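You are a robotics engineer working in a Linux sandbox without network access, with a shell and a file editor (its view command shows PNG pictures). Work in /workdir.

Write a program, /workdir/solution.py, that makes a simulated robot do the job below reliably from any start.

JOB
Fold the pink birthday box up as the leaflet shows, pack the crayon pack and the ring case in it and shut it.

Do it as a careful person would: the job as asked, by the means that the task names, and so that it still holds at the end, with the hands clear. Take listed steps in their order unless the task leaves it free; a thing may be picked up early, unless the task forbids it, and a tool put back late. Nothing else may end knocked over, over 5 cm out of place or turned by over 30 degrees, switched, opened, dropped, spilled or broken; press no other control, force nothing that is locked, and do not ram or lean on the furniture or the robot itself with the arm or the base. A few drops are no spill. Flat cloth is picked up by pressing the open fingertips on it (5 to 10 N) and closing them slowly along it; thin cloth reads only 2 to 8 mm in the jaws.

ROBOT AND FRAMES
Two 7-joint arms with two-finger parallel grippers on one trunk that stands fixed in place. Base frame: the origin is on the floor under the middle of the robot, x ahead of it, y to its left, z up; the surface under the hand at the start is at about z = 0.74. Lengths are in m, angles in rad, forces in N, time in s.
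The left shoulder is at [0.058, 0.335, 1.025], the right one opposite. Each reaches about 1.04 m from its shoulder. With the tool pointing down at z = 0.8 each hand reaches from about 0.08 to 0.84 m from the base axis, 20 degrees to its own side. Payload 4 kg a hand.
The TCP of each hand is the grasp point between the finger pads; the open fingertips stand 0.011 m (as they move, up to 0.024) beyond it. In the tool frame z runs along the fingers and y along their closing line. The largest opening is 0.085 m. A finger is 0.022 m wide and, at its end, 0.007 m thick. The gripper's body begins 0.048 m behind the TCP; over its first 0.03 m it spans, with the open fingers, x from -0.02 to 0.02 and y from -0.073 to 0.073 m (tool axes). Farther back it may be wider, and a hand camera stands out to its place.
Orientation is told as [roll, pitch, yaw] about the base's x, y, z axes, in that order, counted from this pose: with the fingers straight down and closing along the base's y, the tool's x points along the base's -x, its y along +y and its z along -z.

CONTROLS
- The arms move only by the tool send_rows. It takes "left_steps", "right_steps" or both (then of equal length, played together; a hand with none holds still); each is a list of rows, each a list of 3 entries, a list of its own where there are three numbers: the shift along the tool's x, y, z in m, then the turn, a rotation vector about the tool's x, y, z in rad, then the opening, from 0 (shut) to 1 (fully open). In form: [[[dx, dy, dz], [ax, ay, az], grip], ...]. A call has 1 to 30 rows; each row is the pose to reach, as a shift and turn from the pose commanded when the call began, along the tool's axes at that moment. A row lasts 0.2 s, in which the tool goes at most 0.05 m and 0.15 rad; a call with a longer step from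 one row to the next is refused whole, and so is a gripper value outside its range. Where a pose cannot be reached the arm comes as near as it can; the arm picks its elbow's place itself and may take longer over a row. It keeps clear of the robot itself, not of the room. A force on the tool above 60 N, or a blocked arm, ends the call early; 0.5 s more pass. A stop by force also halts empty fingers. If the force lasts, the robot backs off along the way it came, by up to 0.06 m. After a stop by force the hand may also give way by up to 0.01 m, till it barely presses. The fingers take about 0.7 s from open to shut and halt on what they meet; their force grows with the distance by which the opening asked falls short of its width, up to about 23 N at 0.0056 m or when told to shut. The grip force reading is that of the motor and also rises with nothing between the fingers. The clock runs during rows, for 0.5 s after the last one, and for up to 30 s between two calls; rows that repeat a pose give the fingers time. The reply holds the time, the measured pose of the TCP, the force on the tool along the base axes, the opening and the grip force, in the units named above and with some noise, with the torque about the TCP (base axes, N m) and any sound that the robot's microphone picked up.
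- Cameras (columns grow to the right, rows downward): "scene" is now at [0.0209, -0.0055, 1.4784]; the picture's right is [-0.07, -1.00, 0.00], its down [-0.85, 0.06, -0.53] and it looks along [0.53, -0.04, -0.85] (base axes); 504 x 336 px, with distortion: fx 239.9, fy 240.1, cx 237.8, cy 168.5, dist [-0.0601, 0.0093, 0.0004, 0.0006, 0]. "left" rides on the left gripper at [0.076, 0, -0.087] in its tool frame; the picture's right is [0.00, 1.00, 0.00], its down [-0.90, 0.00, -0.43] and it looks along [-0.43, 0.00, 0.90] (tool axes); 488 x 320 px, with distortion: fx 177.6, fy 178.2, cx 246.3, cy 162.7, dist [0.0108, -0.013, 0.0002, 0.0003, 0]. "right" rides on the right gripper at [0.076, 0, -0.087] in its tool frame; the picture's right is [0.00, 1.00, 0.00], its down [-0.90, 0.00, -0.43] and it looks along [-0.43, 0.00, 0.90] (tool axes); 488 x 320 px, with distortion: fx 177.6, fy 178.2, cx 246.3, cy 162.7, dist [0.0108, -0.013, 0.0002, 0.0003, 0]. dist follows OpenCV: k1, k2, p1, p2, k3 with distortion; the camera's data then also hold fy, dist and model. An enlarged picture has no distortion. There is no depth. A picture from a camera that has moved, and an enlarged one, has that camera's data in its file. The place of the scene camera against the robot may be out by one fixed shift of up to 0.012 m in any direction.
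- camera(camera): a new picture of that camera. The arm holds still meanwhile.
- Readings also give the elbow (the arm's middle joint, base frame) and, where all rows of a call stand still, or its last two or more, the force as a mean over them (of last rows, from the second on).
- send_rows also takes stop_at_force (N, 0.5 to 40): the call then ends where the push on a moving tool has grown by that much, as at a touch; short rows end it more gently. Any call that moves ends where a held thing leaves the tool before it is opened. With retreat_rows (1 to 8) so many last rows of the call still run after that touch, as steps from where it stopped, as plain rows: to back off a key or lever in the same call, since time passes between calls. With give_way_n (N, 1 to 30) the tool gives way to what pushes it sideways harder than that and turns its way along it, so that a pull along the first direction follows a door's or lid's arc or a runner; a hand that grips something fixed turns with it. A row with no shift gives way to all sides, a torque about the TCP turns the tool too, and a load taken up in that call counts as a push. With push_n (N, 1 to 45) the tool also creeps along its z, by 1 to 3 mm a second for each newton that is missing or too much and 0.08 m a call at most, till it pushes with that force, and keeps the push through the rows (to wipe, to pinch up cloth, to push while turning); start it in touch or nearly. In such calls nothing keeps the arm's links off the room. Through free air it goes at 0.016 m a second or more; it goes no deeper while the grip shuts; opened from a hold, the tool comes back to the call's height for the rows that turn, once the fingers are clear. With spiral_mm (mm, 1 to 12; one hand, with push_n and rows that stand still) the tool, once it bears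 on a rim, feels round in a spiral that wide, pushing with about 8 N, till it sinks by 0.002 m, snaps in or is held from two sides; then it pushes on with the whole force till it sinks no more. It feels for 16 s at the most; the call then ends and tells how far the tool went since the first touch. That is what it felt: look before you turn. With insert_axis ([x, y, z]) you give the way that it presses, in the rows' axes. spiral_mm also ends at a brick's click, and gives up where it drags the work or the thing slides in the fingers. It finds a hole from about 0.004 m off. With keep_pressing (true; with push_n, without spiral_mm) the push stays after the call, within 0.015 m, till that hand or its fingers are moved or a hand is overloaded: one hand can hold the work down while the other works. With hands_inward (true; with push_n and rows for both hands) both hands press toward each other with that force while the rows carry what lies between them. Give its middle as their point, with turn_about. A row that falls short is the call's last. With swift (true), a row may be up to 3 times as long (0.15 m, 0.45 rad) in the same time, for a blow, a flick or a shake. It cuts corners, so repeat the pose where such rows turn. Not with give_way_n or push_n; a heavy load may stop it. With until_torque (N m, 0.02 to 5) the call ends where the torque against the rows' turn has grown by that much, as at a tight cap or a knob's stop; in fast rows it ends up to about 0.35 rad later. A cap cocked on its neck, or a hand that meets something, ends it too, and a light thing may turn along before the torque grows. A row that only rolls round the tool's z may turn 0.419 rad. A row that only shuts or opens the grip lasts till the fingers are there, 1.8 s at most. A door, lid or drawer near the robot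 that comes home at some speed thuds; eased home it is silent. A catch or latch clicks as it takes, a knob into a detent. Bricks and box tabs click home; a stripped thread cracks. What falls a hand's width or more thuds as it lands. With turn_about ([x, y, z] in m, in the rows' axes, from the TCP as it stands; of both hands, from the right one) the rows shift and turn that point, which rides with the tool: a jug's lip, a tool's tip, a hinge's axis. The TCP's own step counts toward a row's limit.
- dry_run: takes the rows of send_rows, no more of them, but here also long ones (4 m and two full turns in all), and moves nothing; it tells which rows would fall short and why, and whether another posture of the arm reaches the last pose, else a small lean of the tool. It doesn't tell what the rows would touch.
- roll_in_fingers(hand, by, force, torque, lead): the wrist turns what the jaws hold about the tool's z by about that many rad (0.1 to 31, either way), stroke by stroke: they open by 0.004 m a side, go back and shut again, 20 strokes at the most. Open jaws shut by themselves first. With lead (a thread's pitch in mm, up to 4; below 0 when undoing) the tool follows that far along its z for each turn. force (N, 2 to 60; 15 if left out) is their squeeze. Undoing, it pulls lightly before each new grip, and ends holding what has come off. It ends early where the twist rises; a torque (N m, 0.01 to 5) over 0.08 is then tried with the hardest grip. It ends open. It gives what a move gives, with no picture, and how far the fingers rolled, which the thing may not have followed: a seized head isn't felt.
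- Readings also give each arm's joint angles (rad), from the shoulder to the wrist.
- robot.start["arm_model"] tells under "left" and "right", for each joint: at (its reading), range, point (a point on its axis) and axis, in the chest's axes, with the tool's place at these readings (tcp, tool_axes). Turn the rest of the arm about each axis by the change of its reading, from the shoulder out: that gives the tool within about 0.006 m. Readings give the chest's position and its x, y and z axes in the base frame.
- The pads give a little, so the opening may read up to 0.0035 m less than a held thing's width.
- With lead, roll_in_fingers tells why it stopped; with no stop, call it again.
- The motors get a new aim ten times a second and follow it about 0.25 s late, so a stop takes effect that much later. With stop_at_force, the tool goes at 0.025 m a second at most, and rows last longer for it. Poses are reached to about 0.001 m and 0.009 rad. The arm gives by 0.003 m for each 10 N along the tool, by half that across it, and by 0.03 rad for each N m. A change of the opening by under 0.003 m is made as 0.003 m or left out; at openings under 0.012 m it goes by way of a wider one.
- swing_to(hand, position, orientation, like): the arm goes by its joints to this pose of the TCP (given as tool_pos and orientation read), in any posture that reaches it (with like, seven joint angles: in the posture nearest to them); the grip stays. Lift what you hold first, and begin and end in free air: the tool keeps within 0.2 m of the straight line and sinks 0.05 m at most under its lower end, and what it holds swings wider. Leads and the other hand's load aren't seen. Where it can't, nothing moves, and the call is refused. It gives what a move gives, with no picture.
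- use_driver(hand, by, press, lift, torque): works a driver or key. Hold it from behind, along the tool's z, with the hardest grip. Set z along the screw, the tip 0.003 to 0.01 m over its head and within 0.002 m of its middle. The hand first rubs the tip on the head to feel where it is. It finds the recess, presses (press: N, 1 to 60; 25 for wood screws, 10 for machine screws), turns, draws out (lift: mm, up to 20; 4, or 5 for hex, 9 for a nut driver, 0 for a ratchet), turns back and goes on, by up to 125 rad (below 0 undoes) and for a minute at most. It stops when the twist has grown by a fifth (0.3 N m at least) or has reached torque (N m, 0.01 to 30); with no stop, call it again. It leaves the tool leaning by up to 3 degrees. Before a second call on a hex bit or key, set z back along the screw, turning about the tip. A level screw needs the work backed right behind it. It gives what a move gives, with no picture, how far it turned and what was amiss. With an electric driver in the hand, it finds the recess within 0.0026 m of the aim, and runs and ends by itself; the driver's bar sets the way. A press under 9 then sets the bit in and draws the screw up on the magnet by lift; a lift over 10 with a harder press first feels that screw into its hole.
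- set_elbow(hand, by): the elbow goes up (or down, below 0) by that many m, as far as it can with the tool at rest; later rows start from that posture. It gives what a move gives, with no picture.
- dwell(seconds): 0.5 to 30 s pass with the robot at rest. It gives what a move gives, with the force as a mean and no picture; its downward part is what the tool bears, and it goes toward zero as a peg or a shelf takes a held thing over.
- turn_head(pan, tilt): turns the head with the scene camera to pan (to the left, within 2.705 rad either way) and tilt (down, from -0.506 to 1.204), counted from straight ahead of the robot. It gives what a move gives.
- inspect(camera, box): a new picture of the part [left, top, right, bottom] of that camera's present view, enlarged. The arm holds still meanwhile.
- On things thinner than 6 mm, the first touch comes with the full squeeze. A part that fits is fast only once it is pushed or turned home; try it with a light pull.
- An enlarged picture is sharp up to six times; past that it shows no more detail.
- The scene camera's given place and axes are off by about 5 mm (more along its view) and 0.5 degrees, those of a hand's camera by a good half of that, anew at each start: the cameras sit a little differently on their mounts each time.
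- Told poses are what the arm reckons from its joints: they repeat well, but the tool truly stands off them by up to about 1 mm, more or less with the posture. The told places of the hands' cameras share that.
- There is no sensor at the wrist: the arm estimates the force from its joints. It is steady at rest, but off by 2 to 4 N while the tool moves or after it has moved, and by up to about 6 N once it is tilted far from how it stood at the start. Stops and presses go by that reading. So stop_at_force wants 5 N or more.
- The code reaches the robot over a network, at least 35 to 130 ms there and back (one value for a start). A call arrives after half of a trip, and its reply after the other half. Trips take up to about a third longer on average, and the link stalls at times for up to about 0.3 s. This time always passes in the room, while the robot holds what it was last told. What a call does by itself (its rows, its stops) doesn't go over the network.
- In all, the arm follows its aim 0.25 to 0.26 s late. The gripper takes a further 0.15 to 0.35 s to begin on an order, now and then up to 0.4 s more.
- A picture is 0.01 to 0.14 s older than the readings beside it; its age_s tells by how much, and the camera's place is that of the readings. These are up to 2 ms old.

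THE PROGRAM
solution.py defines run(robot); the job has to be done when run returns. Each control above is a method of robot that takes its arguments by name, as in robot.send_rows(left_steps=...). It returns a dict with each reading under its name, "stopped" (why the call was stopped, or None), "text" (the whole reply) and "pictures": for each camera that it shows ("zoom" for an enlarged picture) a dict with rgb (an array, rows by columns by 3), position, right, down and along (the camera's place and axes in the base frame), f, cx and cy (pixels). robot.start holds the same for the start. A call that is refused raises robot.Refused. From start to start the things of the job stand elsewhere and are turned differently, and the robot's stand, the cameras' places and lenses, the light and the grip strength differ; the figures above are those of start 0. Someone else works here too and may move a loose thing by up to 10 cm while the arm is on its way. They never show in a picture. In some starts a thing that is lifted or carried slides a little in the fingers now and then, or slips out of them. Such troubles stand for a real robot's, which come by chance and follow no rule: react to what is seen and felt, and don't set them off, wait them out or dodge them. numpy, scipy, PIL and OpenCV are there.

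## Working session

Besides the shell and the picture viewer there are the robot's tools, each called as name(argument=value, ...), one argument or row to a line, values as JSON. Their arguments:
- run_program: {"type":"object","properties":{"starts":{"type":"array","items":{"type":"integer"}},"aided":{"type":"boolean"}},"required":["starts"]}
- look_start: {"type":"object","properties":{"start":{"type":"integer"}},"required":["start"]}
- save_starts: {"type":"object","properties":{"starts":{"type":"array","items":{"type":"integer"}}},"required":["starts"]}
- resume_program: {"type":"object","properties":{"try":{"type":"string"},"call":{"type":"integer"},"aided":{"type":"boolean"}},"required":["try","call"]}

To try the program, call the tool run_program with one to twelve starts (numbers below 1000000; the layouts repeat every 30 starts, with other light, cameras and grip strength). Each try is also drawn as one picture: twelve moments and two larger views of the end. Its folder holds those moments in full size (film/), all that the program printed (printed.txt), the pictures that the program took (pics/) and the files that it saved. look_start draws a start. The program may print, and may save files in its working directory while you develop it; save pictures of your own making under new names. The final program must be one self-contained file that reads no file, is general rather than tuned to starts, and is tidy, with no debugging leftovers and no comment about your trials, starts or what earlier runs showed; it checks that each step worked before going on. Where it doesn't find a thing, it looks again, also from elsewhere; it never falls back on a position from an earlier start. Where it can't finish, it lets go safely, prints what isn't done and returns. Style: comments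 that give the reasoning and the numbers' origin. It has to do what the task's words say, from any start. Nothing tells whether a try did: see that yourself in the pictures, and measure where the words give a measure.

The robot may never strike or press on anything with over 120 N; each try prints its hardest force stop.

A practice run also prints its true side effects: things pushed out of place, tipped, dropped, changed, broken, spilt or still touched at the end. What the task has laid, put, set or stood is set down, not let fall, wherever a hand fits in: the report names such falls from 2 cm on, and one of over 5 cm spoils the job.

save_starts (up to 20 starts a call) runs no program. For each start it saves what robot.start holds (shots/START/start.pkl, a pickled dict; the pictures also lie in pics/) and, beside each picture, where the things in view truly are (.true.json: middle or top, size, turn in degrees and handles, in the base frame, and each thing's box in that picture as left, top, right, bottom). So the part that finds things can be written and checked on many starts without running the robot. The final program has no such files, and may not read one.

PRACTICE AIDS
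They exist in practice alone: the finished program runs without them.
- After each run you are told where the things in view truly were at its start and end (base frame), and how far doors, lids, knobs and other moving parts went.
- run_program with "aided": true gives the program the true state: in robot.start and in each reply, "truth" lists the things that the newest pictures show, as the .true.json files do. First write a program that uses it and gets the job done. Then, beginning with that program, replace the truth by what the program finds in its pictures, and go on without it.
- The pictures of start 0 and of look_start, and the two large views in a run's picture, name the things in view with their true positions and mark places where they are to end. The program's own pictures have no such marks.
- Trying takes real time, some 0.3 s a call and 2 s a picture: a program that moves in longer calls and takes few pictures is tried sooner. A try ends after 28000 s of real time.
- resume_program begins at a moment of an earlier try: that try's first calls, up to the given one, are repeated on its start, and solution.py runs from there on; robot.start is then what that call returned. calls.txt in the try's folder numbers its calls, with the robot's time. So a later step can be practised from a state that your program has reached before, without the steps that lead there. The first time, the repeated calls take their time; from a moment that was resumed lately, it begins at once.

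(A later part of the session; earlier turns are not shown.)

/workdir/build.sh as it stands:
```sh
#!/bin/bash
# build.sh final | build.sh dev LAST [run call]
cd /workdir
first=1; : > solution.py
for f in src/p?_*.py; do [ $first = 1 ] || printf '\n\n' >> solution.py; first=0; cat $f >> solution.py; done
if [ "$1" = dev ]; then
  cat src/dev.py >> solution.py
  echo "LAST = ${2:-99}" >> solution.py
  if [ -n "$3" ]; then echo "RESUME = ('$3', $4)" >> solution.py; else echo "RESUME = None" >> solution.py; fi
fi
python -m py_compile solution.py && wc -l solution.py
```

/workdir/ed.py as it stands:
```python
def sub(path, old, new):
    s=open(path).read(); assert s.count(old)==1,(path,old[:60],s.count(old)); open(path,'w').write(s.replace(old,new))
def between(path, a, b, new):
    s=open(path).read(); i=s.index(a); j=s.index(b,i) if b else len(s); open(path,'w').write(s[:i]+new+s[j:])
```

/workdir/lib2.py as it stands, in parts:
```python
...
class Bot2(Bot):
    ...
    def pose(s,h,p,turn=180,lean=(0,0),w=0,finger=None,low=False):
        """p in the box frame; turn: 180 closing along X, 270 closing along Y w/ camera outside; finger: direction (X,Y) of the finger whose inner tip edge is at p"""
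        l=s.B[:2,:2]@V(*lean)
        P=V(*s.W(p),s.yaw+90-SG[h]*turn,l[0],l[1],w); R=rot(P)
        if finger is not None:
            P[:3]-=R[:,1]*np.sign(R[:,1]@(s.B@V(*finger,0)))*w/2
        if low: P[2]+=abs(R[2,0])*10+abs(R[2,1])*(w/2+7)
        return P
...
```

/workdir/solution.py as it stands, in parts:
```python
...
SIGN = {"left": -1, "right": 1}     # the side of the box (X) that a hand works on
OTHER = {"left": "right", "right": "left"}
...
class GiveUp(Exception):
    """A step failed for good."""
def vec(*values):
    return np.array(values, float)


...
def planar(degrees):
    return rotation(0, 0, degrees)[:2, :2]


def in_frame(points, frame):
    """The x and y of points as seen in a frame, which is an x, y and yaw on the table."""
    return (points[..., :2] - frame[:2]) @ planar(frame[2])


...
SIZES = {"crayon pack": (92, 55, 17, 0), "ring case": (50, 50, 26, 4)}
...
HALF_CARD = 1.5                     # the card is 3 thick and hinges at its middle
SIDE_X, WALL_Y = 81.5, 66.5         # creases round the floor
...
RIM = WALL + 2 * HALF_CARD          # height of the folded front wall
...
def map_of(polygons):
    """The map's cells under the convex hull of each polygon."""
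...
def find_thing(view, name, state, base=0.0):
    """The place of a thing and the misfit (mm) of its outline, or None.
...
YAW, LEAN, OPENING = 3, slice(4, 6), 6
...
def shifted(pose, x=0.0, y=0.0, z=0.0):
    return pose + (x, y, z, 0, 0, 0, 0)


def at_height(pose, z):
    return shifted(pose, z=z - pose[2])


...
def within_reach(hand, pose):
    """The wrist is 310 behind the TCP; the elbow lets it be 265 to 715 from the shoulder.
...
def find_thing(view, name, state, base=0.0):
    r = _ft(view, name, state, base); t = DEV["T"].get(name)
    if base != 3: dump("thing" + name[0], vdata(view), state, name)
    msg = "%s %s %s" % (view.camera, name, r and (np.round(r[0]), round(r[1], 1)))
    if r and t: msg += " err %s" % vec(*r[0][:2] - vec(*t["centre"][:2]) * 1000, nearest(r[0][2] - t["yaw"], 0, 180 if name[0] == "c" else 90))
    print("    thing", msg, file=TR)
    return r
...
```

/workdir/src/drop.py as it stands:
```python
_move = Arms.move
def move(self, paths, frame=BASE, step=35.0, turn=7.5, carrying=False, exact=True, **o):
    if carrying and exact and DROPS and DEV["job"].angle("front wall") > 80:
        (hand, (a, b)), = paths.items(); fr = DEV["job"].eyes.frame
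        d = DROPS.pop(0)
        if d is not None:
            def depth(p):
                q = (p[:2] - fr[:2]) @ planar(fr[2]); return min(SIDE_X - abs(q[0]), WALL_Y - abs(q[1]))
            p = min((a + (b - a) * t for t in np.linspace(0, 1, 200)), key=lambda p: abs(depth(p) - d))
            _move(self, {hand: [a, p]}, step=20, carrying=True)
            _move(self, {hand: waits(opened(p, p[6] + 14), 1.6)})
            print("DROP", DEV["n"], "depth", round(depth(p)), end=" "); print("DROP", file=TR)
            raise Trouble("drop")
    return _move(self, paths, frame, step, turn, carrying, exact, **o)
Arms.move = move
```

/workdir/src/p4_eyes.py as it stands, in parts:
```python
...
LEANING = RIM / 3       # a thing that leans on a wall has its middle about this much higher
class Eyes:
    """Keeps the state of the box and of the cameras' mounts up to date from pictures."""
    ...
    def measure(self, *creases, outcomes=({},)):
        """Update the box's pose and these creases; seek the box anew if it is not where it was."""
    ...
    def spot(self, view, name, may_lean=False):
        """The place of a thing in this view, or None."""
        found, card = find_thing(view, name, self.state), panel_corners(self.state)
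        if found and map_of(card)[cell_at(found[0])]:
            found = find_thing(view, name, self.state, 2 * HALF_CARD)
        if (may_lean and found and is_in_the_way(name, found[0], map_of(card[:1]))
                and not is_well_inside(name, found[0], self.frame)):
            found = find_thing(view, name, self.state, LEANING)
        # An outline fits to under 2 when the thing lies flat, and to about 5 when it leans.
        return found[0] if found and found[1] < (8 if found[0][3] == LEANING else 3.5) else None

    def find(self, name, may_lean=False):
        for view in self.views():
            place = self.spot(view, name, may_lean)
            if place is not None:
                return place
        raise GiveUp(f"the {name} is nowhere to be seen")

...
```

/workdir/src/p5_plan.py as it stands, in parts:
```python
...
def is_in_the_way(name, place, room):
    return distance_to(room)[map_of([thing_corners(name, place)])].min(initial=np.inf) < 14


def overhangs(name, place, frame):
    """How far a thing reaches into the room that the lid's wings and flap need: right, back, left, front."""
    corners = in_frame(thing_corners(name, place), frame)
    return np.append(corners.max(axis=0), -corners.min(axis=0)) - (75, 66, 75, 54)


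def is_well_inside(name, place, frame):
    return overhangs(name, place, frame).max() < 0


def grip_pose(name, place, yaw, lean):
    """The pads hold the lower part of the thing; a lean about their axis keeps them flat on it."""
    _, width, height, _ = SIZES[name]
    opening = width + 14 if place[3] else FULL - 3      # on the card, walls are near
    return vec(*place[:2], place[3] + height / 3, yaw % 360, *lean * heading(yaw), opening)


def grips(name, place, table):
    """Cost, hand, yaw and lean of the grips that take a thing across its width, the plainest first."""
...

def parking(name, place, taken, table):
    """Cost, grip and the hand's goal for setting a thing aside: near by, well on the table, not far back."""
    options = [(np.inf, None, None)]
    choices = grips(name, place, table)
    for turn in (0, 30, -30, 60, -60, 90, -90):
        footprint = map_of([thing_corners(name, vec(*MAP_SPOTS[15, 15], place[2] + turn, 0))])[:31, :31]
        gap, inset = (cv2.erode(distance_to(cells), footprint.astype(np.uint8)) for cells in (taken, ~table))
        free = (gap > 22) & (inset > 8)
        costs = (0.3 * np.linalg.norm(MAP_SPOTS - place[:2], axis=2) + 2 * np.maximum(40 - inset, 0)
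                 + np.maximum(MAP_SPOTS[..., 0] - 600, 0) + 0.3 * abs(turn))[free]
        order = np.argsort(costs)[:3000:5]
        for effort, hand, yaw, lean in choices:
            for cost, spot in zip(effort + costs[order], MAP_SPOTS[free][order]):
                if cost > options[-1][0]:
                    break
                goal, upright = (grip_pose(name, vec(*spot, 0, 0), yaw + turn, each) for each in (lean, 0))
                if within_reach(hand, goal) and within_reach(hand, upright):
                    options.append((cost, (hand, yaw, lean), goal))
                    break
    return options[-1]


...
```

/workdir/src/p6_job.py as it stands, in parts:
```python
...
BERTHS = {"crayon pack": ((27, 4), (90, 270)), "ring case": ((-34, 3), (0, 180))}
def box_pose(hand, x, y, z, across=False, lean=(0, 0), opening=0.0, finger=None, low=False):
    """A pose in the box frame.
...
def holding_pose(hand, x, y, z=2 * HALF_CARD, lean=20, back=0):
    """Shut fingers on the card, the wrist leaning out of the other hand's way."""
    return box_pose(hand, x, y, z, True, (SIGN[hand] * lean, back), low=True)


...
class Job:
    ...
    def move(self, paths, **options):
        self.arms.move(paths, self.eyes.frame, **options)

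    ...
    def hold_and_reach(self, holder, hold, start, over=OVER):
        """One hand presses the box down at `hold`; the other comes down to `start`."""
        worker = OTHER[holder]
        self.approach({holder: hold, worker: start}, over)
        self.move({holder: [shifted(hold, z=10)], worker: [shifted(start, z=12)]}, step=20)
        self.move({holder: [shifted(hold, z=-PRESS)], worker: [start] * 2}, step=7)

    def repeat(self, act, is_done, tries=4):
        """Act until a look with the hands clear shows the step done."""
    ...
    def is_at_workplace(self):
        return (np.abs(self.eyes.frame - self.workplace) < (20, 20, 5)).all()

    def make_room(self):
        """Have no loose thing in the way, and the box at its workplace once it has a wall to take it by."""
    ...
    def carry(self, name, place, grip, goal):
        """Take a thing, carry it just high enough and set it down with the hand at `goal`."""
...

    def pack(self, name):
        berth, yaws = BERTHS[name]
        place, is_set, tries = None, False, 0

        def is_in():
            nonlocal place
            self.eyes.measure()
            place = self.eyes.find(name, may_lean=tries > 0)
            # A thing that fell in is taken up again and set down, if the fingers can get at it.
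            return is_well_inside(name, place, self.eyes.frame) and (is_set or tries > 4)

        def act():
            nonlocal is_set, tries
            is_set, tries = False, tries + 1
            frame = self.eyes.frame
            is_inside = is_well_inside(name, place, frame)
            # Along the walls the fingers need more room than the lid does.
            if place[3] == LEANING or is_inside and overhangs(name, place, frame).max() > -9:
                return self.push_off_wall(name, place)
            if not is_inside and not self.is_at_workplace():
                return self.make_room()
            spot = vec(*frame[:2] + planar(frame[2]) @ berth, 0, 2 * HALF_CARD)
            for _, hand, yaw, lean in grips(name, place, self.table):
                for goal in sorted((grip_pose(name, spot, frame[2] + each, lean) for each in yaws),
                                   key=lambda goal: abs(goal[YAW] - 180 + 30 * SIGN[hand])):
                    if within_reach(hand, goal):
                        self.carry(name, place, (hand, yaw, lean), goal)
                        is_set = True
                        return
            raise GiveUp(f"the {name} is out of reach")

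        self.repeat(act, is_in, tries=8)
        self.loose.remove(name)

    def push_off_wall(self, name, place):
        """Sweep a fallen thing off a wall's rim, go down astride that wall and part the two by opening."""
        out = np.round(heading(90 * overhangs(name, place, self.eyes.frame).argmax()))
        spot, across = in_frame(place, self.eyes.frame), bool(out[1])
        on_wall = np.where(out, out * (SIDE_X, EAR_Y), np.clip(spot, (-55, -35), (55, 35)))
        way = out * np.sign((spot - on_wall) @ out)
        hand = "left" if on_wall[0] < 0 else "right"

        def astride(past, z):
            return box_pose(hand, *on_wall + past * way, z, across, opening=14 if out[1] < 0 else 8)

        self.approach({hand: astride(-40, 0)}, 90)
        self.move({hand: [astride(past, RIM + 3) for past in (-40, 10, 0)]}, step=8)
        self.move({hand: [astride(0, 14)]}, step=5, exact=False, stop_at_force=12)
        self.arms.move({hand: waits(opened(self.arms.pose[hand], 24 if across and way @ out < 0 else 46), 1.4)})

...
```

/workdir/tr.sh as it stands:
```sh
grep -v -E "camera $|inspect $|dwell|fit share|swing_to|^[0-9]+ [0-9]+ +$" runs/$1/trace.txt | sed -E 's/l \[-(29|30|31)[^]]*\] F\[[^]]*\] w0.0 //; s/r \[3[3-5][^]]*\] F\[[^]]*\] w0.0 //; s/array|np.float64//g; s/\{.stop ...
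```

resume_program(
  try="061_start116",
  call=230,
  aided=true,
)

```text
start 116: the program ran to its end; ended at 570 s after 75 calls; force stops 0; side effects: crayon pack was let fall 4 cm into its place; picture: runs/068_start116/film.png
truly, at the start (base frame, m): pink birthday box middle [0.537, 0.014, 0.742], turned -95.0 degrees; crayon pack middle [0.508, -0.294, 0.748], turned 164.0 degrees; pink birthday box inside top [0.538, 0.013, 0.743], turned -95.0 degrees; ring case middle [0.579, 0.247, 0.753], turned 128.0 degrees; pink birthday box right side middle [0.527, -0.093, 0.742], turned to -0.0 degrees (shut 90.0, open 0.0); pink birthday box right front ear middle [0.435, -0.085, 0.742], turned to -0.0 degrees (shut 90.0, open 0.0); pink birthday box right back ear middle [0.619, -0.101, 0.742], turned to -0.0 degrees (shut 90.0, open 0.0); pink birthday box left front ear middle [0.454, 0.128, 0.742], turned to -0.0 degrees (shut 90.0, open 0.0); pink birthday box left side middle [0.546, 0.12, 0.742], turned to -0.0 degrees (shut 90.0, open 0.0); pink birthday box left back ear middle [0.638, 0.112, 0.742], turned to -0.0 degrees (shut 90.0, open 0.0); pink birthday box right lid wing middle [0.71, -0.098, 0.742], turned to -0.0 degrees (shut 90.0, open 0.0); pink birthday box front wall middle [0.445, 0.022, 0.742], turned to -0.1 degrees (shut 90.0, open 0.0); pink birthday box wall top middle [0.416, 0.024, 0.742], turned to -0.0 degrees (shut 90.0, open 0.0); pink birthday box back wall middle [0.629, 0.005, 0.742], turned to -0.0 degrees (shut 90.0, open 0.0); pink birthday box inner wall middle [0.388, 0.027, 0.742], turned to 0.0 degrees (shut 90.0, open 0.0); pink birthday box lid middle [0.715, -0.002, 0.742], turned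 to 0.1 degrees (shut 90.0, open 0.0)
truly, at the end (base frame, m): pink birthday box middle [0.435, 0.022, 0.741], turned -120.0 degrees; crayon pack middle [0.426, -0.03, 0.751], turned 147.0 degrees; pink birthday box inside top [0.437, 0.021, 0.743], turned -120.0 degrees; ring case middle [0.458, 0.05, 0.756], turned -119.0 degrees; pink birthday box right lid wing middle [0.556, -0.134, 0.76], turned to 97.7 degrees (shut 90.0, open 0.0); pink birthday box left side middle [0.477, 0.093, 0.767], turned to 88.8 degrees (shut 90.0, open 0.0); pink birthday box wall top middle [0.38, 0.054, 0.793], turned to 79.4 degrees (shut 90.0, open 0.0); pink birthday box front wall middle [0.378, 0.055, 0.767], turned to 89.5 degrees (shut 90.0, open 0.0); pink birthday box inner wall middle [0.384, 0.052, 0.769], turned to 99.7 degrees (shut 90.0, open 0.0); pink birthday box right back ear middle [0.466, -0.057, 0.768], turned to 84.7 degrees (shut 90.0, open 0.0); pink birthday box right side middle [0.394, -0.049, 0.767], turned to 88.8 degrees (shut 90.0, open 0.0); pink birthday box left back ear middle [0.52, 0.035, 0.768], turned to 82.2 degrees (shut 90.0, open 0.0); screen frame middle [0.75, 0.445, 0.748], turned -10.0 degrees; pink birthday box lid middle [0.591, -0.068, 0.742], turned to -0.0 degrees (shut 90.0, open 0.0); pink birthday box lid flap middle [0.655, -0.105, 0.758], turned to 51.6 degrees (shut 90.0, open 0.0); pink birthday box back wall middle [0.515, -0.024, 0.742], turned to 0.0 degrees (shut 90.0, open 0.0)
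truly, parts that move: pink birthday box right side turns from 90 (shut) to 0 (open) degrees: -0 at the start, -0 to 88.8 on the way, 88.8 at the end; pink birthday box right front ear turns from 90 (shut) to 0 (open) degrees: -0 at the start, -0 to -0 on the way, -0 at the end; pink birthday box right back ear turns from 90 (shut) to 0 (open) degrees: -0 at the start, -0 to 84.9 on the way, 84.7 at the end; pink birthday box left front ear turns from 90 (shut) to 0 (open) degrees: -0 at the start, -0 to 89.6 on the way, 89.6 at the end; pink birthday box left side turns from 90 (shut) to 0 (open) degrees: -0 at the start, -0 to 88.8 on the way, 88.8 at the end; pink birthday box left back ear turns from 90 (shut) to 0 (open) degrees: -0 at the start, -0 to 82.3 on the way, 82.2 at the end; pink birthday box right lid wing turns from 90 (shut) to 0 (open) degrees: -0 at the start, -0 to 97.8 on the way, 97.7 at the end; pink birthday box front wall turns from 90 (shut) to 0 (open) degrees: -0.1 at the start, -0.1 to 89.5 on the way, 89.5 at the end
DROP 241 depth 30 Trying again: drop.
  ! 250 : " in row 10 (right hand): the force on the tool changed by as much as was asked; the commanded pose now lies
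  ! 272 : " in row 10 (right hand): the force on the tool changed by as much as was asked; the commanded pose now lies
  ! 282 : " in row 10 (right hand): the force on the tool changed by as much as was asked; the commanded pose now lies
231 lfe90 rw98 ls89 rs89 rbe85 wt79 fw90 iw100 lbe82 f52 lw99|289|k0.52
```

```bash
cd /workdir; bash tr.sh 068_start116 | grep -E "@|DROP|STOP|==|18\.\]" | sed -n 3,70p
```

```text
239 458  r [233. 212.  14.] F[ 2.  0. -2.] w55.2 cp@[ 509. -292.  750.  164.    0.] 
240 462  r [52. 29. 72.] F[ 2. -1. -1.] w55.2 cp@[435. -45. 816. 153.   0.] 
241 464  r [52. 29. 69.] F[ 1. -0.  0.] w63.3 cp@[431. -45. 776. 151.  33.] 
DROP
    thing scene crayon pack (([443., -43., 154.,  18.]), (1.9)) err [11.5  1.6  3.5]
249 476  r [46. 63. 58.] F[ 0. -2. -2.] w8.0 cp@[425. -38. 751. 148.   0.] 
250 478  r [47. 63. 20.] F[1. 0. 3.] w8.0 STOP
262 502  r [44. 63. 18.] F[ 2. -2.  7.] w25.2 b@[ 431.   17.  741. -119.    0.] cp@[422. -35. 751. 148.   0.] 
    thing scene crayon pack (([420., -31., 149.,  18.]), (1.5)) err [-2.4  3.6  1.3]
272 518  r [81. 11. 20.] F[3. 1. 2.] w6.8 STOP
273 521  r [81. 11. 17.] F[ 1. -1.  1.] w46.0 b@[ 435.   22.  741. -120.    0.] cp@[426. -30. 751. 147.   0.] 
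282 536  r [45. 64. 20.] F[ 2. -0.  1.] w8.0 STOP
== 11 packing the ring case
298 561  l [-35.   4.  75.] F[-0. -1.  0.] w50.4 rc@[ 458.   50.  819. -119.    0.] 
299 564  l [-35.   4.  12.] F[ 0. -1.  2.] w50.4 rc@[ 458.   50.  756. -119.    0.] 
```

```bash
cd /workdir; python - <<'E'
from ed import sub, between
p='src/p6_job.py'
between(p,'''    def pack(self, name):''','''    def push_off_wall(self''','''    def pack(self, name):
        berth, yaws = BERTHS[name]
        place, deeds = None, []

        def is_in():
            nonlocal place
            self.eyes.measure()
            place = self.eyes.find(name, may_lean=bool(deeds))
            # A thing that fell in is taken up again and set down, if the fingers can get at it.
            return overhangs(name, place, self.eyes.frame).max() < 0 and (deeds[-1:] == ["set"] or len(deeds) > 7)

        def act():
            frame = self.eyes.frame
            is_inside = (np.abs(in_frame(place, frame)) < (SIDE_X, WALL_Y)).all()
            if place[3] == LEANING and not (is_inside and deeds[-1] == "push"):
                deeds.append("push")
                return self.push_off_wall(name, place)
            if is_inside and overhangs(name, place, frame).max() > -9:      # fingers need more room than the lid
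                deeds.append("drag")
                return self.drag(name, place, berth)
            if not is_inside and not self.is_at_workplace():
                return self.make_room()
            spot = vec(*frame[:2] + planar(frame[2]) @ berth, 0, 2 * HALF_CARD)
            for _, hand, yaw, lean in grips(name, place, self.table):
                for goal in sorted((grip_pose(name, spot, frame[2] + each, lean) for each in yaws),
                                   key=lambda goal: abs(goal[YAW] - 180 + 30 * SIGN[hand])):
                    if within_reach(hand, goal):
                        deeds.append("take")
                        self.carry(name, place, (hand, yaw, lean), goal)
                        return deeds.append("set")
            raise GiveUp(f"the {name} is out of reach")

        self.repeat(act, is_in, tries=10)
        self.loose.remove(name)

    def drag(self, name, place, berth):
        """Slide a thing that lies in the box to its berth under the fingertips, while the other hand holds the box."""
        flat = self.eyes.spot(self.eyes.scene, name)
        spot = in_frame(place if flat is None else flat, self.eyes.frame)
        hand = "left" if spot[0] < 0 else "right"
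        top = box_pose(hand, *spot, 2 * HALF_CARD + SIZES[name][2] - 4, True)   # 4 deep presses with some 9 N
        self.hold_and_reach(OTHER[hand], holding_pose(OTHER[hand], -SIGN[hand] * SIDE_X, -20, RIM, 30), at_height(top, 66), 90)
        self.move({hand: [top]}, step=5, exact=False, stop_at_force=15)
        self.move({hand: [shifted(at_height(top, self.arms.pose[hand][2]), *(berth - spot))]}, step=3)

''')
p='src/p5_plan.py'
sub(p,'''def is_well_inside(name, place, frame):
    return overhangs(name, place, frame).max() < 0


''','')
sub('src/p4_eyes.py','''                and not is_well_inside(name, found[0], self.frame)):''','''                and overhangs(name, found[0], self.frame).max() > 0):''')
E
./build.sh dev 12 061_start116 230; cat src/drop.py >> solution.py; echo "DROPS=[30, None, 5, -8, None]" >> solution.py
```

```text
1771 solution.py
```

resume_program(
  try="061_start116",
  call=230,
  aided=true,
)

```text
start 116: the program ran to its end; ended at 705 s after 159 calls; force stops 0; side effects: party ring was dropped, not set down; ring case was let fall 6 cm into its place; picture: runs/069_start116/film.png
truly, at the start (base frame, m): pink birthday box middle [0.537, 0.014, 0.742], turned -95.0 degrees; crayon pack middle [0.508, -0.294, 0.748], turned 164.0 degrees; pink birthday box inside top [0.538, 0.013, 0.743], turned -95.0 degrees; ring case middle [0.579, 0.247, 0.753], turned 128.0 degrees; pink birthday box right side middle [0.527, -0.093, 0.742], turned to -0.0 degrees (shut 90.0, open 0.0); pink birthday box right front ear middle [0.435, -0.085, 0.742], turned to -0.0 degrees (shut 90.0, open 0.0); pink birthday box right back ear middle [0.619, -0.101, 0.742], turned to -0.0 degrees (shut 90.0, open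 0.0); pink birthday box left front ear middle [0.454, 0.128, 0.742], turned to -0.0 degrees (shut 90.0, open 0.0); pink birthday box left side middle [0.546, 0.12, 0.742], turned to -0.0 degrees (shut 90.0, open 0.0); pink birthday box left back ear middle [0.638, 0.112, 0.742], turned to -0.0 degrees (shut 90.0, open 0.0); pink birthday box right lid wing middle [0.71, -0.098, 0.742], turned to -0.0 degrees (shut 90.0, open 0.0); pink birthday box front wall middle [0.445, 0.022, 0.742], turned to -0.1 degrees (shut 90.0, open 0.0); pink birthday box wall top middle [0.416, 0.024, 0.742], turned to -0.0 degrees (shut 90.0, open 0.0); pink birthday box back wall middle [0.629, 0.005, 0.742], turned to -0.0 degrees (shut 90.0, open 0.0); pink birthday box inner wall middle [0.388, 0.027, 0.742], turned to 0.0 degrees (shut 90.0, open 0.0); pink birthday box lid middle [0.715, -0.002, 0.742], turned to 0.1 degrees (shut 90.0, open 0.0)
truly, at the end (base frame, m): pink birthday box middle [0.433, 0.018, 0.741], turned -120.0 degrees; crayon pack middle [0.426, -0.008, 0.751], turned 149.0 degrees; pink birthday box inside top [0.434, 0.017, 0.743], turned -120.0 degrees; ring case middle [0.454, 0.041, 0.756], turned -28.0 degrees; pink birthday box left front ear middle [0.405, 0.096, 0.768], turned to 89.6 degrees (shut 90.0, open 0.0); pink birthday box right lid wing middle [0.552, -0.138, 0.76], turned to 97.7 degrees (shut 90.0, open 0.0); pink birthday box left side middle [0.474, 0.089, 0.767], turned to 88.8 degrees (shut 90.0, open 0.0); pink birthday box wall top middle [0.378, 0.05, 0.793], turned to 79.7 degrees (shut 90.0, open 0.0); pink birthday box right back ear middle [0.463, -0.061, 0.767], turned to 85.0 degrees (shut 90.0, open 0.0); pink birthday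 box right side middle [0.392, -0.052, 0.767], turned to 90.1 degrees (shut 90.0, open 0.0); pink birthday box front wall middle [0.375, 0.052, 0.767], turned to 89.5 degrees (shut 90.0, open 0.0); pink birthday box inner wall middle [0.381, 0.049, 0.769], turned to 99.3 degrees (shut 90.0, open 0.0); pink birthday box left back ear middle [0.518, 0.031, 0.768], turned to 82.2 degrees (shut 90.0, open 0.0); pink birthday box lid middle [0.587, -0.073, 0.742], turned to -0.0 degrees (shut 90.0, open 0.0); pink birthday box lid flap middle [0.652, -0.11, 0.758], turned to 51.6 degrees (shut 90.0, open 0.0); screen frame middle [0.75, 0.445, 0.748], turned -10.0 degrees
truly, parts that move: pink birthday box right side turns from 90 (shut) to 0 (open) degrees: -0 at the start, -0 to 90.1 on the way, 90.1 at the end; pink birthday box right front ear turns from 90 (shut) to 0 (open) degrees: -0 at the start, -0 to 89.6 on the way, 89.6 at the end; pink birthday box right back ear turns from 90 (shut) to 0 (open) degrees: -0 at the start, -0 to 85 on the way, 85 at the end; pink birthday box left front ear turns from 90 (shut) to 0 (open) degrees: -0 at the start, -0 to 89.6 on the way, 89.6 at the end; pink birthday box left side turns from 90 (shut) to 0 (open) degrees: -0 at the start, -0 to 88.9 on the way, 88.8 at the end; pink birthday box left back ear turns from 90 (shut) to 0 (open) degrees: -0 at the start, -0 to 82.3 on the way, 82.2 at the end; pink birthday box right lid wing turns from 90 (shut) to 0 (open) degrees: -0 at the start, -0 to 97.8 on the way, 97.7 at the end; pink birthday box front wall turns from 90 (shut) to 0 (open) degrees: -0.1 at the start, -0.1 to 89.5 on the way, 89.5 at the end
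DROP 241 depth 30 Trying again: drop.
  ! 250 : " in row 10 (right hand): the force on the tool changed by as much as was asked; the commanded pose now lies
231 lfe90 rw98 ls89 rs89 rbe85 wt79 fw90 iw100 lbe82 f52 lw99|DROP 291 depth 5 Trying again: drop.
  ! 300 : " in row 5 (left hand): the force on the tool changed by as much as was asked; the commanded pose now lies o
  ! 311 : " in row 6 (left hand): the force on the tool changed by as much as was asked; the commanded pose now lies o
  ! 348 : " in row 6 (right hand): the force on the tool changed by as much as was asked; the commanded pose now lies 
  ! 360 : " in row 9 (left hand): the force on the tool changed by as much as was asked; the commanded pose now lies o
  ! 381 : " in row 13 (left hand): the force on the tool changed by as much as was asked; the commanded pose now lies 
DROP 384 depth 48 Trying again: drop.
281 rfe90|k0.52
```

```bash
cd /workdir; bash tr.sh 069_start116 | grep -E "@|DROP|STOP|==|18\.\]" | sed -n 3,70p
```

```text
239 458  r [234. 212.  15.] F[ 2. -1. -2.] w55.2 cp@[ 509. -293.  750.  164.    0.] 
240 462  r [52. 29. 72.] F[ 3. -1. -1.] w55.2 cp@[436. -45. 816. 153.   0.] 
241 464  r [51. 29. 69.] F[ 1. -1.  0.] w63.3 cp@[431. -45. 776. 150.  33.] 
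DROP
    thing scene crayon pack (([443., -43., 154.,  18.]), (1.7)) err [12.4  1.8  4.1]
249 477  r [46. 63. 57.] F[ 1. -1. -2.] w8.0 cp@[423. -38. 751. 149.   0.] 
250 480  r [46. 63. 20.] F[2. 0. 2.] w8.0 STOP
262 500  l [-81. -20.  53.] F[-2. -5. 11.] w0.0 r [26.  5. 19.] F[2. 1. 4.] w0.0 cp@[421. -15. 751. 146.   0.] 
274 519  r [27.  4. 75.] F[ 1. -0.  0.] w54.8 cp@[427. -12. 819. 151.   0.] 
275 523  r [27.  4.  8.] F[1. 1. 3.] w54.8 cp@[427. -12. 751. 151.   0.] 
== 11 packing the ring case
289 538  l [-273.   14.   18.] F[-2.  1.  0.] w50.0 
290 542  l [-76.   5.  75.] F[-2.  0. -1.] w50.0 rc@[ 476.   79.  820. -138.    0.] 
291 545  l [-76.   5.  72.] F[-2.  0. -3.] w58.0 rc@[468.  55. 768. 119.  90.] 
DROP
    thing scene ring case (([474.,  55., 156.,  18.]), (4.3)) err [ 6.   0.4 37.3]
300 556  l [-82.  15.  46.] F[-1. -1.  1.] w8.0 rc@[468.  54. 768. 155.  90.] STOP
301 559  l [-81.  14.  43.] F[-0. -2. -0.] w46.0 rc@[464.  45. 771.  65. 113.] 
302 560  l [-81.  14. 111.] F[-1. -1.  0.] w46.0 rc@[468.  55. 768. 113.  90.] 
    thing scene ring case (([475.,  57., 168.,  18.]), (4.1)) err [  6.7   1.6 -35. ]
310 570  l [-57.  13.  67.] F[1. 0. 1.] w0.0 r [ 81. -20.  53.] F[ 1. -1. 17.] w0.0 rc@[468.  55. 768.  98.  90.] 
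311 572  l [-56.  13.  53.] F[ 0. -0.  1.] w0.0 rc@[468.  55. 768. 158.  90.] STOP
312 574  l [-35.   5.  54.] F[-2.  2.  3.] w0.0 rc@[463.  49. 769.  62.  95.] 
313 575  l [-35.   3. 110.] F[-0.  1. -2.] w0.0 r [ 81. -20. 110.] F[ 0.  0. -1.] w0.0 rc@[463.  51. 768. 153.  90.] 
    thing scene ring case (([470.,  52., 170.,  18.]), (4.6)) err [ 6.7  1.1 16.7]
322 592  l [-83.  13.  12.] F[-4. -0.  2.] w45.6 rc@[457.  39. 768.  54.  90.] 
323 593  l [-82.  13. 110.] F[-0. -1. -1.] w46.0 rc@[457.  39. 768. 150.  90.] 
    thing right ring case (([364.,   4.,  27.,  18.]), (7.4)) err [-92.8 -35.1 -33.4]
347 634  l [-81. -20.  52.] F[-3. -5. 14.] w0.0 r [ 42. -57.  66.] F[ 2. -1.  1.] w0.0 rc@[ 457.   39.  768. -158.   90.] 
348 636  r [ 42. -57.  51.] F[ 1. -0.  1.] w0.0 cp@[425. -12. 751. 150.   0.] rc@[456.  38. 768. 176.  90.] STOP
349 642  r [-25.  -4.  52.] F[ 1. -1. -0.] w0.0 rc@[ 461.   47.  771. -120.   68.] 
350 644  r [-33.   3.  52.] F[ 0. -0.  0.] w0.0 rc@[ 466.   56.  770. -119.   46.] 
    thing scene ring case (([469.,  55., 150.,  18.]), (2.5)) err [ 2.8 -1.2 -0.5]
360 661  l [-81.  10.  29.] F[-2. -1.  2.] w8.0 rc@[ 463.   53.  756. -120.    0.] STOP
361 664  l [-82.  11.  26.] F[-2. -2.  1.] w45.6 rc@[ 459.   44.  756. -120.    0.] 
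372 679  l [-34.   6.  28.] F[-2.  0.  7.] w0.0 r [ 81. -20.  53.] F[ 3. -0. 15.] w0.0 rc@[ 451.   38.  756. -120.    0.] 
381 692  l [-28.   3.  19.] F[-1.  2.  6.] w64.8 STOP
382 695  l [-27.   4.  23.] F[ 1.  0. 16.] w50.0 rc@[ 450.   36.  756. -120.    0.] 
383 699  l [-34.   3.  77.] F[-0. -1.  0.] w50.0 b@[ 433.   18.  741. -120.    0.] cp@[426.  -8. 751. 149.   0.] rc@[453.  41. 814
384 701  l [-34.   3.  75.] F[-1. -1.  1.] w58.0 rc@[454.  41. 756. -28.   0.] 
DROP
```

```bash
cd /workdir; python - <<'E'
from ed import sub, between
p='src/p6_job.py'
between(p,'''    def pack(self, name):''','''    def drag(self''','''    def pack(self, name):
        """Set a thing in its berth. One that slips on the way may land on or against a wall, and is freed first."""
        berth, yaws = BERTHS[name]
        place, deeds = None, []

        def is_in():
            nonlocal place
            self.eyes.measure()
            place = self.eyes.find(name, may_lean=bool(deeds))
            # What fell in is taken up again and set down, if the fingers can get at it.
            return overhangs(name, place, self.eyes.frame).max() < 0 and (deeds[-1:] == ["set"] or len(deeds) > 7)

        def act():
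            frame = self.eyes.frame
            is_inside = (np.abs(in_frame(place, frame)) < (SIDE_X, WALL_Y)).all()
            is_hemmed_in = place[3] == LEANING or overhangs(name, place, frame).max() > -9
            if place[3] == LEANING and not (is_inside and deeds[-1:] == ["push"]):
                deeds.append("push")
                self.push_off_wall(name, place)
            elif is_inside and is_hemmed_in:
                deeds.append("drag")
                self.drag(name, place, berth)
            elif is_inside or self.is_at_workplace():
                deeds.append("take")
                goal = vec(*frame[:2] + planar(frame[2]) @ berth, frame[2], 2 * HALF_CARD)
                self.carry(name, place, *packing(name, place, goal, yaws, self.table))
                deeds.append("set")
            else:
                self.make_room()

        self.repeat(act, is_in, tries=10)
        self.loose.remove(name)

''')
p='src/p5_plan.py'
sub(p,'''def parking(''','''def packing(name, place, berth, yaws, table):
    """The grip and the hand's goal for setting a thing at `berth`, with the hand at one of `yaws` from it."""
    options = []
    for cost, hand, yaw, lean in grips(name, place, table):
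        for goal in (grip_pose(name, berth, berth[2] + each, lean) for each in yaws):
            if within_reach(hand, goal):
                # In the box the fingers have room only as they stand at the berth.
                is_awkward = np.linalg.norm(place[:2] - berth[:2]) < 30 and abs(goal[YAW] - yaw) > 45
                options.append(((is_awkward, cost, abs(goal[YAW] - 180 + 30 * SIGN[hand])), (hand, yaw, lean), goal))
    if not options:
        raise GiveUp(f"the {name} is out of reach")
    return min(options, key=lambda option: option[0])[1:]


def parking(''')
p='src/p4_eyes.py'
sub(p,'''        if (may_lean and found and is_in_the_way(name, found[0], map_of(card[:1]))
                and overhangs(name, found[0], self.frame).max() > 0):
            found = find_thing(view, name, self.state, LEANING)
        # An outline fits to under 2 when the thing lies flat, and to about 5 when it leans.
        return found[0] if found and found[1] < (8 if found[0][3] == LEANING else 3.5) else None
''','''        if not found:
            return None
        # An outline fits to under 2 when the thing lies flat, and to about 5 when it leans.
        place, misfit = found
        if (may_lean and is_in_the_way(name, place, map_of(card[:1]))
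                and (misfit > 3.5 or overhangs(name, place, self.frame).max() > 0)):
            place, misfit = find_thing(view, name, self.state, LEANING) or (None, np.inf)
            return place if misfit < 6.5 else None
        return place if misfit < 3.5 else None
''')
E
./build.sh dev 13 065_start116 257; cat >> solution.py <<'E'
_find = Eyes.find
Eyes.find = lambda self, name, may_lean=False: _find(self, name, True)
E
```

```text
1787 solution.py
```

resume_program(
  try="065_start116",
  call=257,
  aided=true,
)

```text
start 116: the program ran to its end; ended at 595 s after 50 calls; force stops 0; side effects: crayon pack was let fall 3 cm into its place; picture: runs/070_start116/film.png
truly, at the start (base frame, m): pink birthday box middle [0.537, 0.014, 0.742], turned -95.0 degrees; crayon pack middle [0.508, -0.294, 0.748], turned 164.0 degrees; pink birthday box inside top [0.538, 0.013, 0.743], turned -95.0 degrees; ring case middle [0.579, 0.247, 0.753], turned 128.0 degrees; pink birthday box right side middle [0.527, -0.093, 0.742], turned to -0.0 degrees (shut 90.0, open 0.0); pink birthday box right front ear middle [0.435, -0.085, 0.742], turned to -0.0 degrees (shut 90.0, open 0.0); pink birthday box right back ear middle [0.619, -0.101, 0.742], turned to -0.0 degrees (shut 90.0, open 0.0); pink birthday box left front ear middle [0.454, 0.128, 0.742], turned to -0.0 degrees (shut 90.0, open 0.0); pink birthday box left side middle [0.546, 0.12, 0.742], turned to -0.0 degrees (shut 90.0, open 0.0); pink birthday box left back ear middle [0.638, 0.112, 0.742], turned to -0.0 degrees (shut 90.0, open 0.0); pink birthday box right lid wing middle [0.71, -0.098, 0.742], turned to -0.0 degrees (shut 90.0, open 0.0); pink birthday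 box front wall middle [0.445, 0.022, 0.742], turned to -0.1 degrees (shut 90.0, open 0.0); pink birthday box wall top middle [0.416, 0.024, 0.742], turned to -0.0 degrees (shut 90.0, open 0.0); pink birthday box back wall middle [0.629, 0.005, 0.742], turned to -0.0 degrees (shut 90.0, open 0.0); pink birthday box inner wall middle [0.388, 0.027, 0.742], turned to 0.0 degrees (shut 90.0, open 0.0); pink birthday box lid middle [0.715, -0.002, 0.742], turned to 0.1 degrees (shut 90.0, open 0.0)
truly, at the end (base frame, m): pink birthday box middle [0.433, 0.015, 0.741], turned -118.0 degrees; crayon pack middle [0.437, -0.116, 0.748], turned 151.0 degrees; pink birthday box inside top [0.434, 0.014, 0.743], turned -118.0 degrees; ring case middle [0.454, 0.045, 0.756], turned -116.0 degrees; pink birthday box left side middle [0.471, 0.087, 0.767], turned to 89.3 degrees (shut 90.0, open 0.0); pink birthday box left lid wing middle [0.471, 0.079, 0.773], turned to 97.7 degrees (shut 90.0, open 0.0); pink birthday box right lid wing middle [0.4, -0.055, 0.773], turned to 90.3 degrees (shut 90.0, open 0.0); pink birthday box right side middle [0.394, -0.057, 0.767], turned to 89.3 degrees (shut 90.0, open 0.0); pink birthday box right back ear middle [0.463, -0.062, 0.767], turned to 89.7 degrees (shut 90.0, open 0.0); pink birthday box wall top middle [0.376, 0.045, 0.793], turned to 79.5 degrees (shut 90.0, open 0.0); pink birthday box front wall middle [0.374, 0.047, 0.767], turned to 89.5 degrees (shut 90.0, open 0.0); pink birthday box inner wall middle [0.38, 0.043, 0.769], turned to 99.6 degrees (shut 90.0, open 0.0); pink birthday box lid flap middle [0.384, 0.041, 0.771], turned to 86.9 degrees (shut 90.0, open 0.0); pink birthday box lid middle [0.439, 0.012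, 0.792], turned to 92.8 degrees (shut 90.0, open 0.0); pink birthday box left back ear middle [0.513, 0.032, 0.767], turned to 89.6 degrees (shut 90.0, open 0.0); screen frame middle [0.75, 0.445, 0.748], turned -10.0 degrees
truly, parts that move: pink birthday box right side turns from 90 (shut) to 0 (open) degrees: -0 at the start, -0 to 89.3 on the way, 89.3 at the end; pink birthday box right front ear turns from 90 (shut) to 0 (open) degrees: -0 at the start, -0 to -0 on the way, -0 at the end; pink birthday box right back ear turns from 90 (shut) to 0 (open) degrees: -0 at the start, -0 to 90.1 on the way, 89.7 at the end; pink birthday box left front ear turns from 90 (shut) to 0 (open) degrees: -0 at the start, -0 to 89.6 on the way, 89.6 at the end; pink birthday box left side turns from 90 (shut) to 0 (open) degrees: -0 at the start, -0 to 89.3 on the way, 89.3 at the end; pink birthday box left back ear turns from 90 (shut) to 0 (open) degrees: -0 at the start, -0 to 90.1 on the way, 89.6 at the end; pink birthday box right lid wing turns from 90 (shut) to 0 (open) degrees: -0 at the start, -0 to 97.8 on the way, 90.3 at the end; pink birthday box front wall turns from 90 (shut) to 0 (open) degrees: -0.1 at the start, -0.1 to 90.5 on the way, 89.5 at the end
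258 lfe90 rw98 ls89 rs89 rbe85 wt79 fw90 iw100 lbe82 lw99 f52|274 rw90 lbe90 l93 bw88 f87|k0.52
```

```bash
cd /workdir; bash tr.sh 070_start116 | sed '/== 12/q' | grep -E "@|DROP|STOP|==|thing" | sed -n 1,50p
```

```text
258 0 camera b@[ 433.   14.  742. -119.    0.] cp@[ 446. -110.  768.  167.   60.] rc@[579. 247. 753. 128.   0.] lfe=90 rw=98 ls=89
== 11 packing the ring case
    thing scene ring case (([582., 247.,  45.,   0.]), (1.7)) err [3.3 0.2 7.5]
    thing left ring case (([579., 247., 125.,   0.]), (1.4)) err [-0.2 -0.5 -2.9]
267 497  l [-34.   4.  75.] F[-1. -1.  0.] w50.8 rc@[ 455.   43.  820. -116.    0.] f=52 
268 501  l [-35.   3.  11.] F[-2. -1. -0.] w50.8 rc@[ 455.   44.  756. -116.    0.] 
    thing scene ring case (([461.,  45., 151.,   0.]), (0.7)) err [ 6.4  1.4 -3.2]
    thing scene ring case (([460.,  45., 151.,   3.]), (0.7)) err [ 4.5  1.2 -3.2]
== 12 shutting the lid
```

```bash
cd /workdir; ./build.sh dev 11 061_start116 231; cat >> solution.py <<'E'
_find = Eyes.find
Eyes.find = lambda self, name, may_lean=False: _find(self, name, True)
E
```

```text
1787 solution.py
```

resume_program(
  try="065_start116",
  call=257,
  aided=true,
)

```text
start 116: the program ran to its end; ended at 586 s after 95 calls; force stops 0; side effects: crayon pack was let fall 3 cm into its place; picture: runs/071_start116/film.png
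truly, at the start (base frame, m): pink birthday box middle [0.537, 0.014, 0.742], turned -95.0 degrees; crayon pack middle [0.508, -0.294, 0.748], turned 164.0 degrees; pink birthday box inside top [0.538, 0.013, 0.743], turned -95.0 degrees; ring case middle [0.579, 0.247, 0.753], turned 128.0 degrees; pink birthday box right side middle [0.527, -0.093, 0.742], turned to -0.0 degrees (shut 90.0, open 0.0); pink birthday box right front ear middle [0.435, -0.085, 0.742], turned to -0.0 degrees (shut 90.0, open 0.0); pink birthday box right back ear middle [0.619, -0.101, 0.742], turned to -0.0 degrees (shut 90.0, open 0.0); pink birthday box left front ear middle [0.454, 0.128, 0.742], turned to -0.0 degrees (shut 90.0, open 0.0); pink birthday box left side middle [0.546, 0.12, 0.742], turned to -0.0 degrees (shut 90.0, open 0.0); pink birthday box left back ear middle [0.638, 0.112, 0.742], turned to -0.0 degrees (shut 90.0, open 0.0); pink birthday box right lid wing middle [0.71, -0.098, 0.742], turned to -0.0 degrees (shut 90.0, open 0.0); pink birthday box front wall middle [0.445, 0.022, 0.742], turned to -0.1 degrees (shut 90.0, open 0.0); pink birthday box wall top middle [0.416, 0.024, 0.742], turned to -0.0 degrees (shut 90.0, open 0.0); pink birthday box back wall middle [0.629, 0.005, 0.742], turned to -0.0 degrees (shut 90.0, open 0.0); pink birthday box inner wall middle [0.388, 0.027, 0.742], turned to 0.0 degrees (shut 90.0, open 0.0); pink birthday box lid middle [0.715, -0.002, 0.742], turned to 0.1 degrees (shut 90.0, open 0.0)
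truly, at the end (base frame, m): pink birthday box middle [0.431, 0.02, 0.741], turned -118.0 degrees; crayon pack middle [0.442, -0.131, 0.75], turned -171.0 degrees; pink birthday box inside top [0.433, 0.019, 0.743], turned -118.0 degrees; ring case middle [0.579, 0.247, 0.753], turned 128.0 degrees; pink birthday box left front ear middle [0.4, 0.096, 0.768], turned to 89.6 degrees (shut 90.0, open 0.0); pink birthday box left side middle [0.47, 0.092, 0.767], turned to 88.8 degrees (shut 90.0, open 0.0); pink birthday box right lid wing middle [0.556, -0.132, 0.76], turned to 97.7 degrees (shut 90.0, open 0.0); pink birthday box wall top middle [0.375, 0.05, 0.793], turned to 79.4 degrees (shut 90.0, open 0.0); pink birthday box right side middle [0.392, -0.053, 0.767], turned to 88.8 degrees (shut 90.0, open 0.0); pink birthday box right back ear middle [0.464, -0.059, 0.768], turned to 84.8 degrees (shut 90.0, open 0.0); pink birthday box front wall middle [0.372, 0.051, 0.767], turned to 89.5 degrees (shut 90.0, open 0.0); pink birthday box inner wall middle [0.379, 0.048, 0.769], turned to 99.7 degrees (shut 90.0, open 0.0); pink birthday box left back ear middle [0.516, 0.035, 0.768], turned to 82.2 degrees (shut 90.0, open 0.0); screen frame middle [0.75, 0.445, 0.748], turned -10.0 degrees; pink birthday box lid middle [0.589, -0.065, 0.742], turned to 0.1 degrees (shut 90.0, open 0.0); pink birthday box back wall middle [0.513, -0.024, 0.741], turned to 0.0 degrees (shut 90.0, open 0.0)
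truly, parts that move: pink birthday box right side turns from 90 (shut) to 0 (open) degrees: -0 at the start, -0 to 88.8 on the way, 88.8 at the end; pink birthday box right front ear turns from 90 (shut) to 0 (open) degrees: -0 at the start, -0 to 89.6 on the way, 89.6 at the end; pink birthday box right back ear turns from 90 (shut) to 0 (open) degrees: -0 at the start, -0 to 84.9 on the way, 84.8 at the end; pink birthday box left front ear turns from 90 (shut) to 0 (open) degrees: -0 at the start, -0 to 89.6 on the way, 89.6 at the end; pink birthday box left side turns from 90 (shut) to 0 (open) degrees: -0 at the start, -0 to 88.8 on the way, 88.8 at the end; pink birthday box left back ear turns from 90 (shut) to 0 (open) degrees: -0 at the start, -0 to 82.3 on the way, 82.2 at the end; pink birthday box right lid wing turns from 90 (shut) to 0 (open) degrees: -0 at the start, -0 to 97.8 on the way, 97.7 at the end; pink birthday box front wall turns from 90 (shut) to 0 (open) degrees: -0.1 at the start, -0.1 to 89.5 on the way, 89.5 at the end
  ! 249 : " in row 7 (right hand): the force on the tool changed by as much as was asked; the commanded pose now lies 
Trying again: something was in the hand's way.
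  ! 258 : " in row 7 (right hand): the force on the tool changed by as much as was asked; the commanded pose now lies 
Trying again: something was in the hand's way.
  ! 267 : " in row 7 (right hand): the force on the tool changed by as much as was asked; the commanded pose now lies 
Trying again: something was in the hand's way.
  ! 276 : " in row 8 (right hand): the force on the tool changed by as much as was asked; the commanded pose now lies 
Trying again: something was in the hand's way.
  ! 285 : " in row 8 (right hand): the force on the tool changed by as much as was asked; the commanded pose now lies 
Trying again: something was in the hand's way.
  ! 294 : " in row 8 (right hand): the force on the tool changed by as much as was asked; the commanded pose now lies 
Trying again: something was in the hand's way.
  ! 303 : " in row 8 (right hand): the force on the tool changed by as much as was asked; the commanded pose now lies 
Trying again: something was in the hand's way.
  ! 312 : " in row 8 (right hand): the force on the tool changed by as much as was asked; the commanded pose now lies 
Trying again: something was in the hand's way.
  ! 321 : " in row 7 (right hand): the force on the tool changed by as much as was asked; the commanded pose now lies 
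Trying again: something was in the hand's way.
FAILED 232 packing the crayon pack GiveUp("something was in the hand's way")
k0.52
```

```bash
cd /workdir; bash tr.sh 071_start116 | grep -E "@|DROP|STOP|==|thing" | sed -n 1,40p
```

```text
232 0 camera b@[ 433.   14.  742. -119.    0.] cp@[ 446. -110.  768.  167.   60.] rc@[579. 247. 753. 128.   0.] lfe=90 rw=98 ls=89
== 10 packing the crayon pack
    thing scene crayon pack (([ 461., -109.,  172.,    0.]), (5.5)) err [15.4  0.6  5. ]
    thing scene crayon pack (([ 451., -106.,  172.,   18.]), (5.5)) err [4.5 3.5 4.6]
239 493  r [83. 33. 12.] F[1. 1. 0.] w8.0 cp@[ 445. -119.  751.  175.    2.] 
240 495  r [83. 34. 10.] F[1. 1. 0.] w46.0 cp@[ 445. -131.  750. -173.    2.] 
    thing scene crayon pack (([ 450., -131.,    7.,    0.]), (1.0)) err [ 4.9 -0.2 -0.1]
    thing right crayon pack (([ 446., -130.,    7.,    0.]), (1.0)) err [1.3 0.6 0.3]
249 505  r [122.  78.  51.] F[ 2. -0.  1.] w82.8 STOP
    thing scene crayon pack (([ 450., -131.,    7.,    0.]), (1.1)) err [ 4.8 -0.  -0.4]
    thing right crayon pack (([ 446., -130.,    7.,    0.]), (1.0)) err [ 0.7  1.2 -0.4]
258 514  r [122.  78.  50.] F[ 2. -1.  2.] w83.2 STOP
    thing scene crayon pack (([ 450., -131.,    7.,    0.]), (1.0)) err [ 5.9 -0.2 -0.1]
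    thing right crayon pack (([ 446., -130.,    7.,    0.]), (1.0)) err [1.8 0.5 0. ]
267 524  r [120.  78.  50.] F[ 2. -0.  1.] w83.2 STOP
    thing scene crayon pack (([ 448., -131.,    7.,    0.]), (0.9)) err [4.3 0.6 0.1]
    thing right crayon pack (([ 446., -131.,    8.,    0.]), (1.1)) err [2.1 0.9 0.6]
276 534  r [119.  77.  49.] F[ 3. -0.  2.] w83.6 STOP
    thing scene crayon pack (([ 448., -132.,    6.,    0.]), (0.9)) err [ 4.5  0.3 -0.5]
    thing right crayon pack (([ 446., -131.,    7.,    0.]), (0.9)) err [ 1.8  0.9 -0. ]
285 543  r [119.  77.  48.] F[ 3. -0.  2.] w83.6 STOP
    thing scene crayon pack (([ 448., -132.,    6.,    0.]), (0.9)) err [ 4.4  0.3 -0.6]
    thing right crayon pack (([ 446., -131.,    7.,    0.]), (1.0)) err [ 1.6  0.6 -0. ]
294 553  r [121.  77.  48.] F[ 2. -1.  1.] w83.6 STOP
    thing scene crayon pack (([ 448., -132.,    6.,    0.]), (0.7)) err [ 4.4 -0.4 -1.3]
    thing right crayon pack (([ 446., -132.,    7.,    0.]), (1.2)) err [ 1.9  0.4 -0.1]
303 563  r [122.  78.  49.] F[ 3. -1.  1.] w83.2 STOP
304 565  r [122.  78. 110.] F[ 1. -0. -2.] w82.4 cp@[ 444. -133.  750. -173.    2.] 
    thing scene crayon pack (([ 448., -132.,    6.,    0.]), (0.9)) err [ 4.   0.8 -1. ]
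    thing right crayon pack (([ 445., -131.,    7.,    0.]), (0.9)) err [ 1.2  1.6 -0.3]
312 573  r [124.  78.  45.] F[ 1. -2.  1.] w83.2 b@[ 431.   15.  741. -118.    0.] STOP
313 574  r [124.  77. 110.] F[ 2. -0. -3.] w82.8 b@[ 431.   20.  742. -118.    0.] cp@[ 442. -131.  750. -171.    2.] 
    thing scene crayon pack (([ 448., -131.,    9.,    0.]), (0.8)) err [5.6 0.4 0.1]
    thing right crayon pack (([ 444., -130.,   10.,    0.]), (1.0)) err [2.  1.1 0.5]
321 583  r [126.  81.  50.] F[2. 0. 2.] w82.4 STOP
    thing scene crayon pack (([ 448., -131.,    9.,    0.]), (0.8)) err [5.6 0.4 0.1]
```

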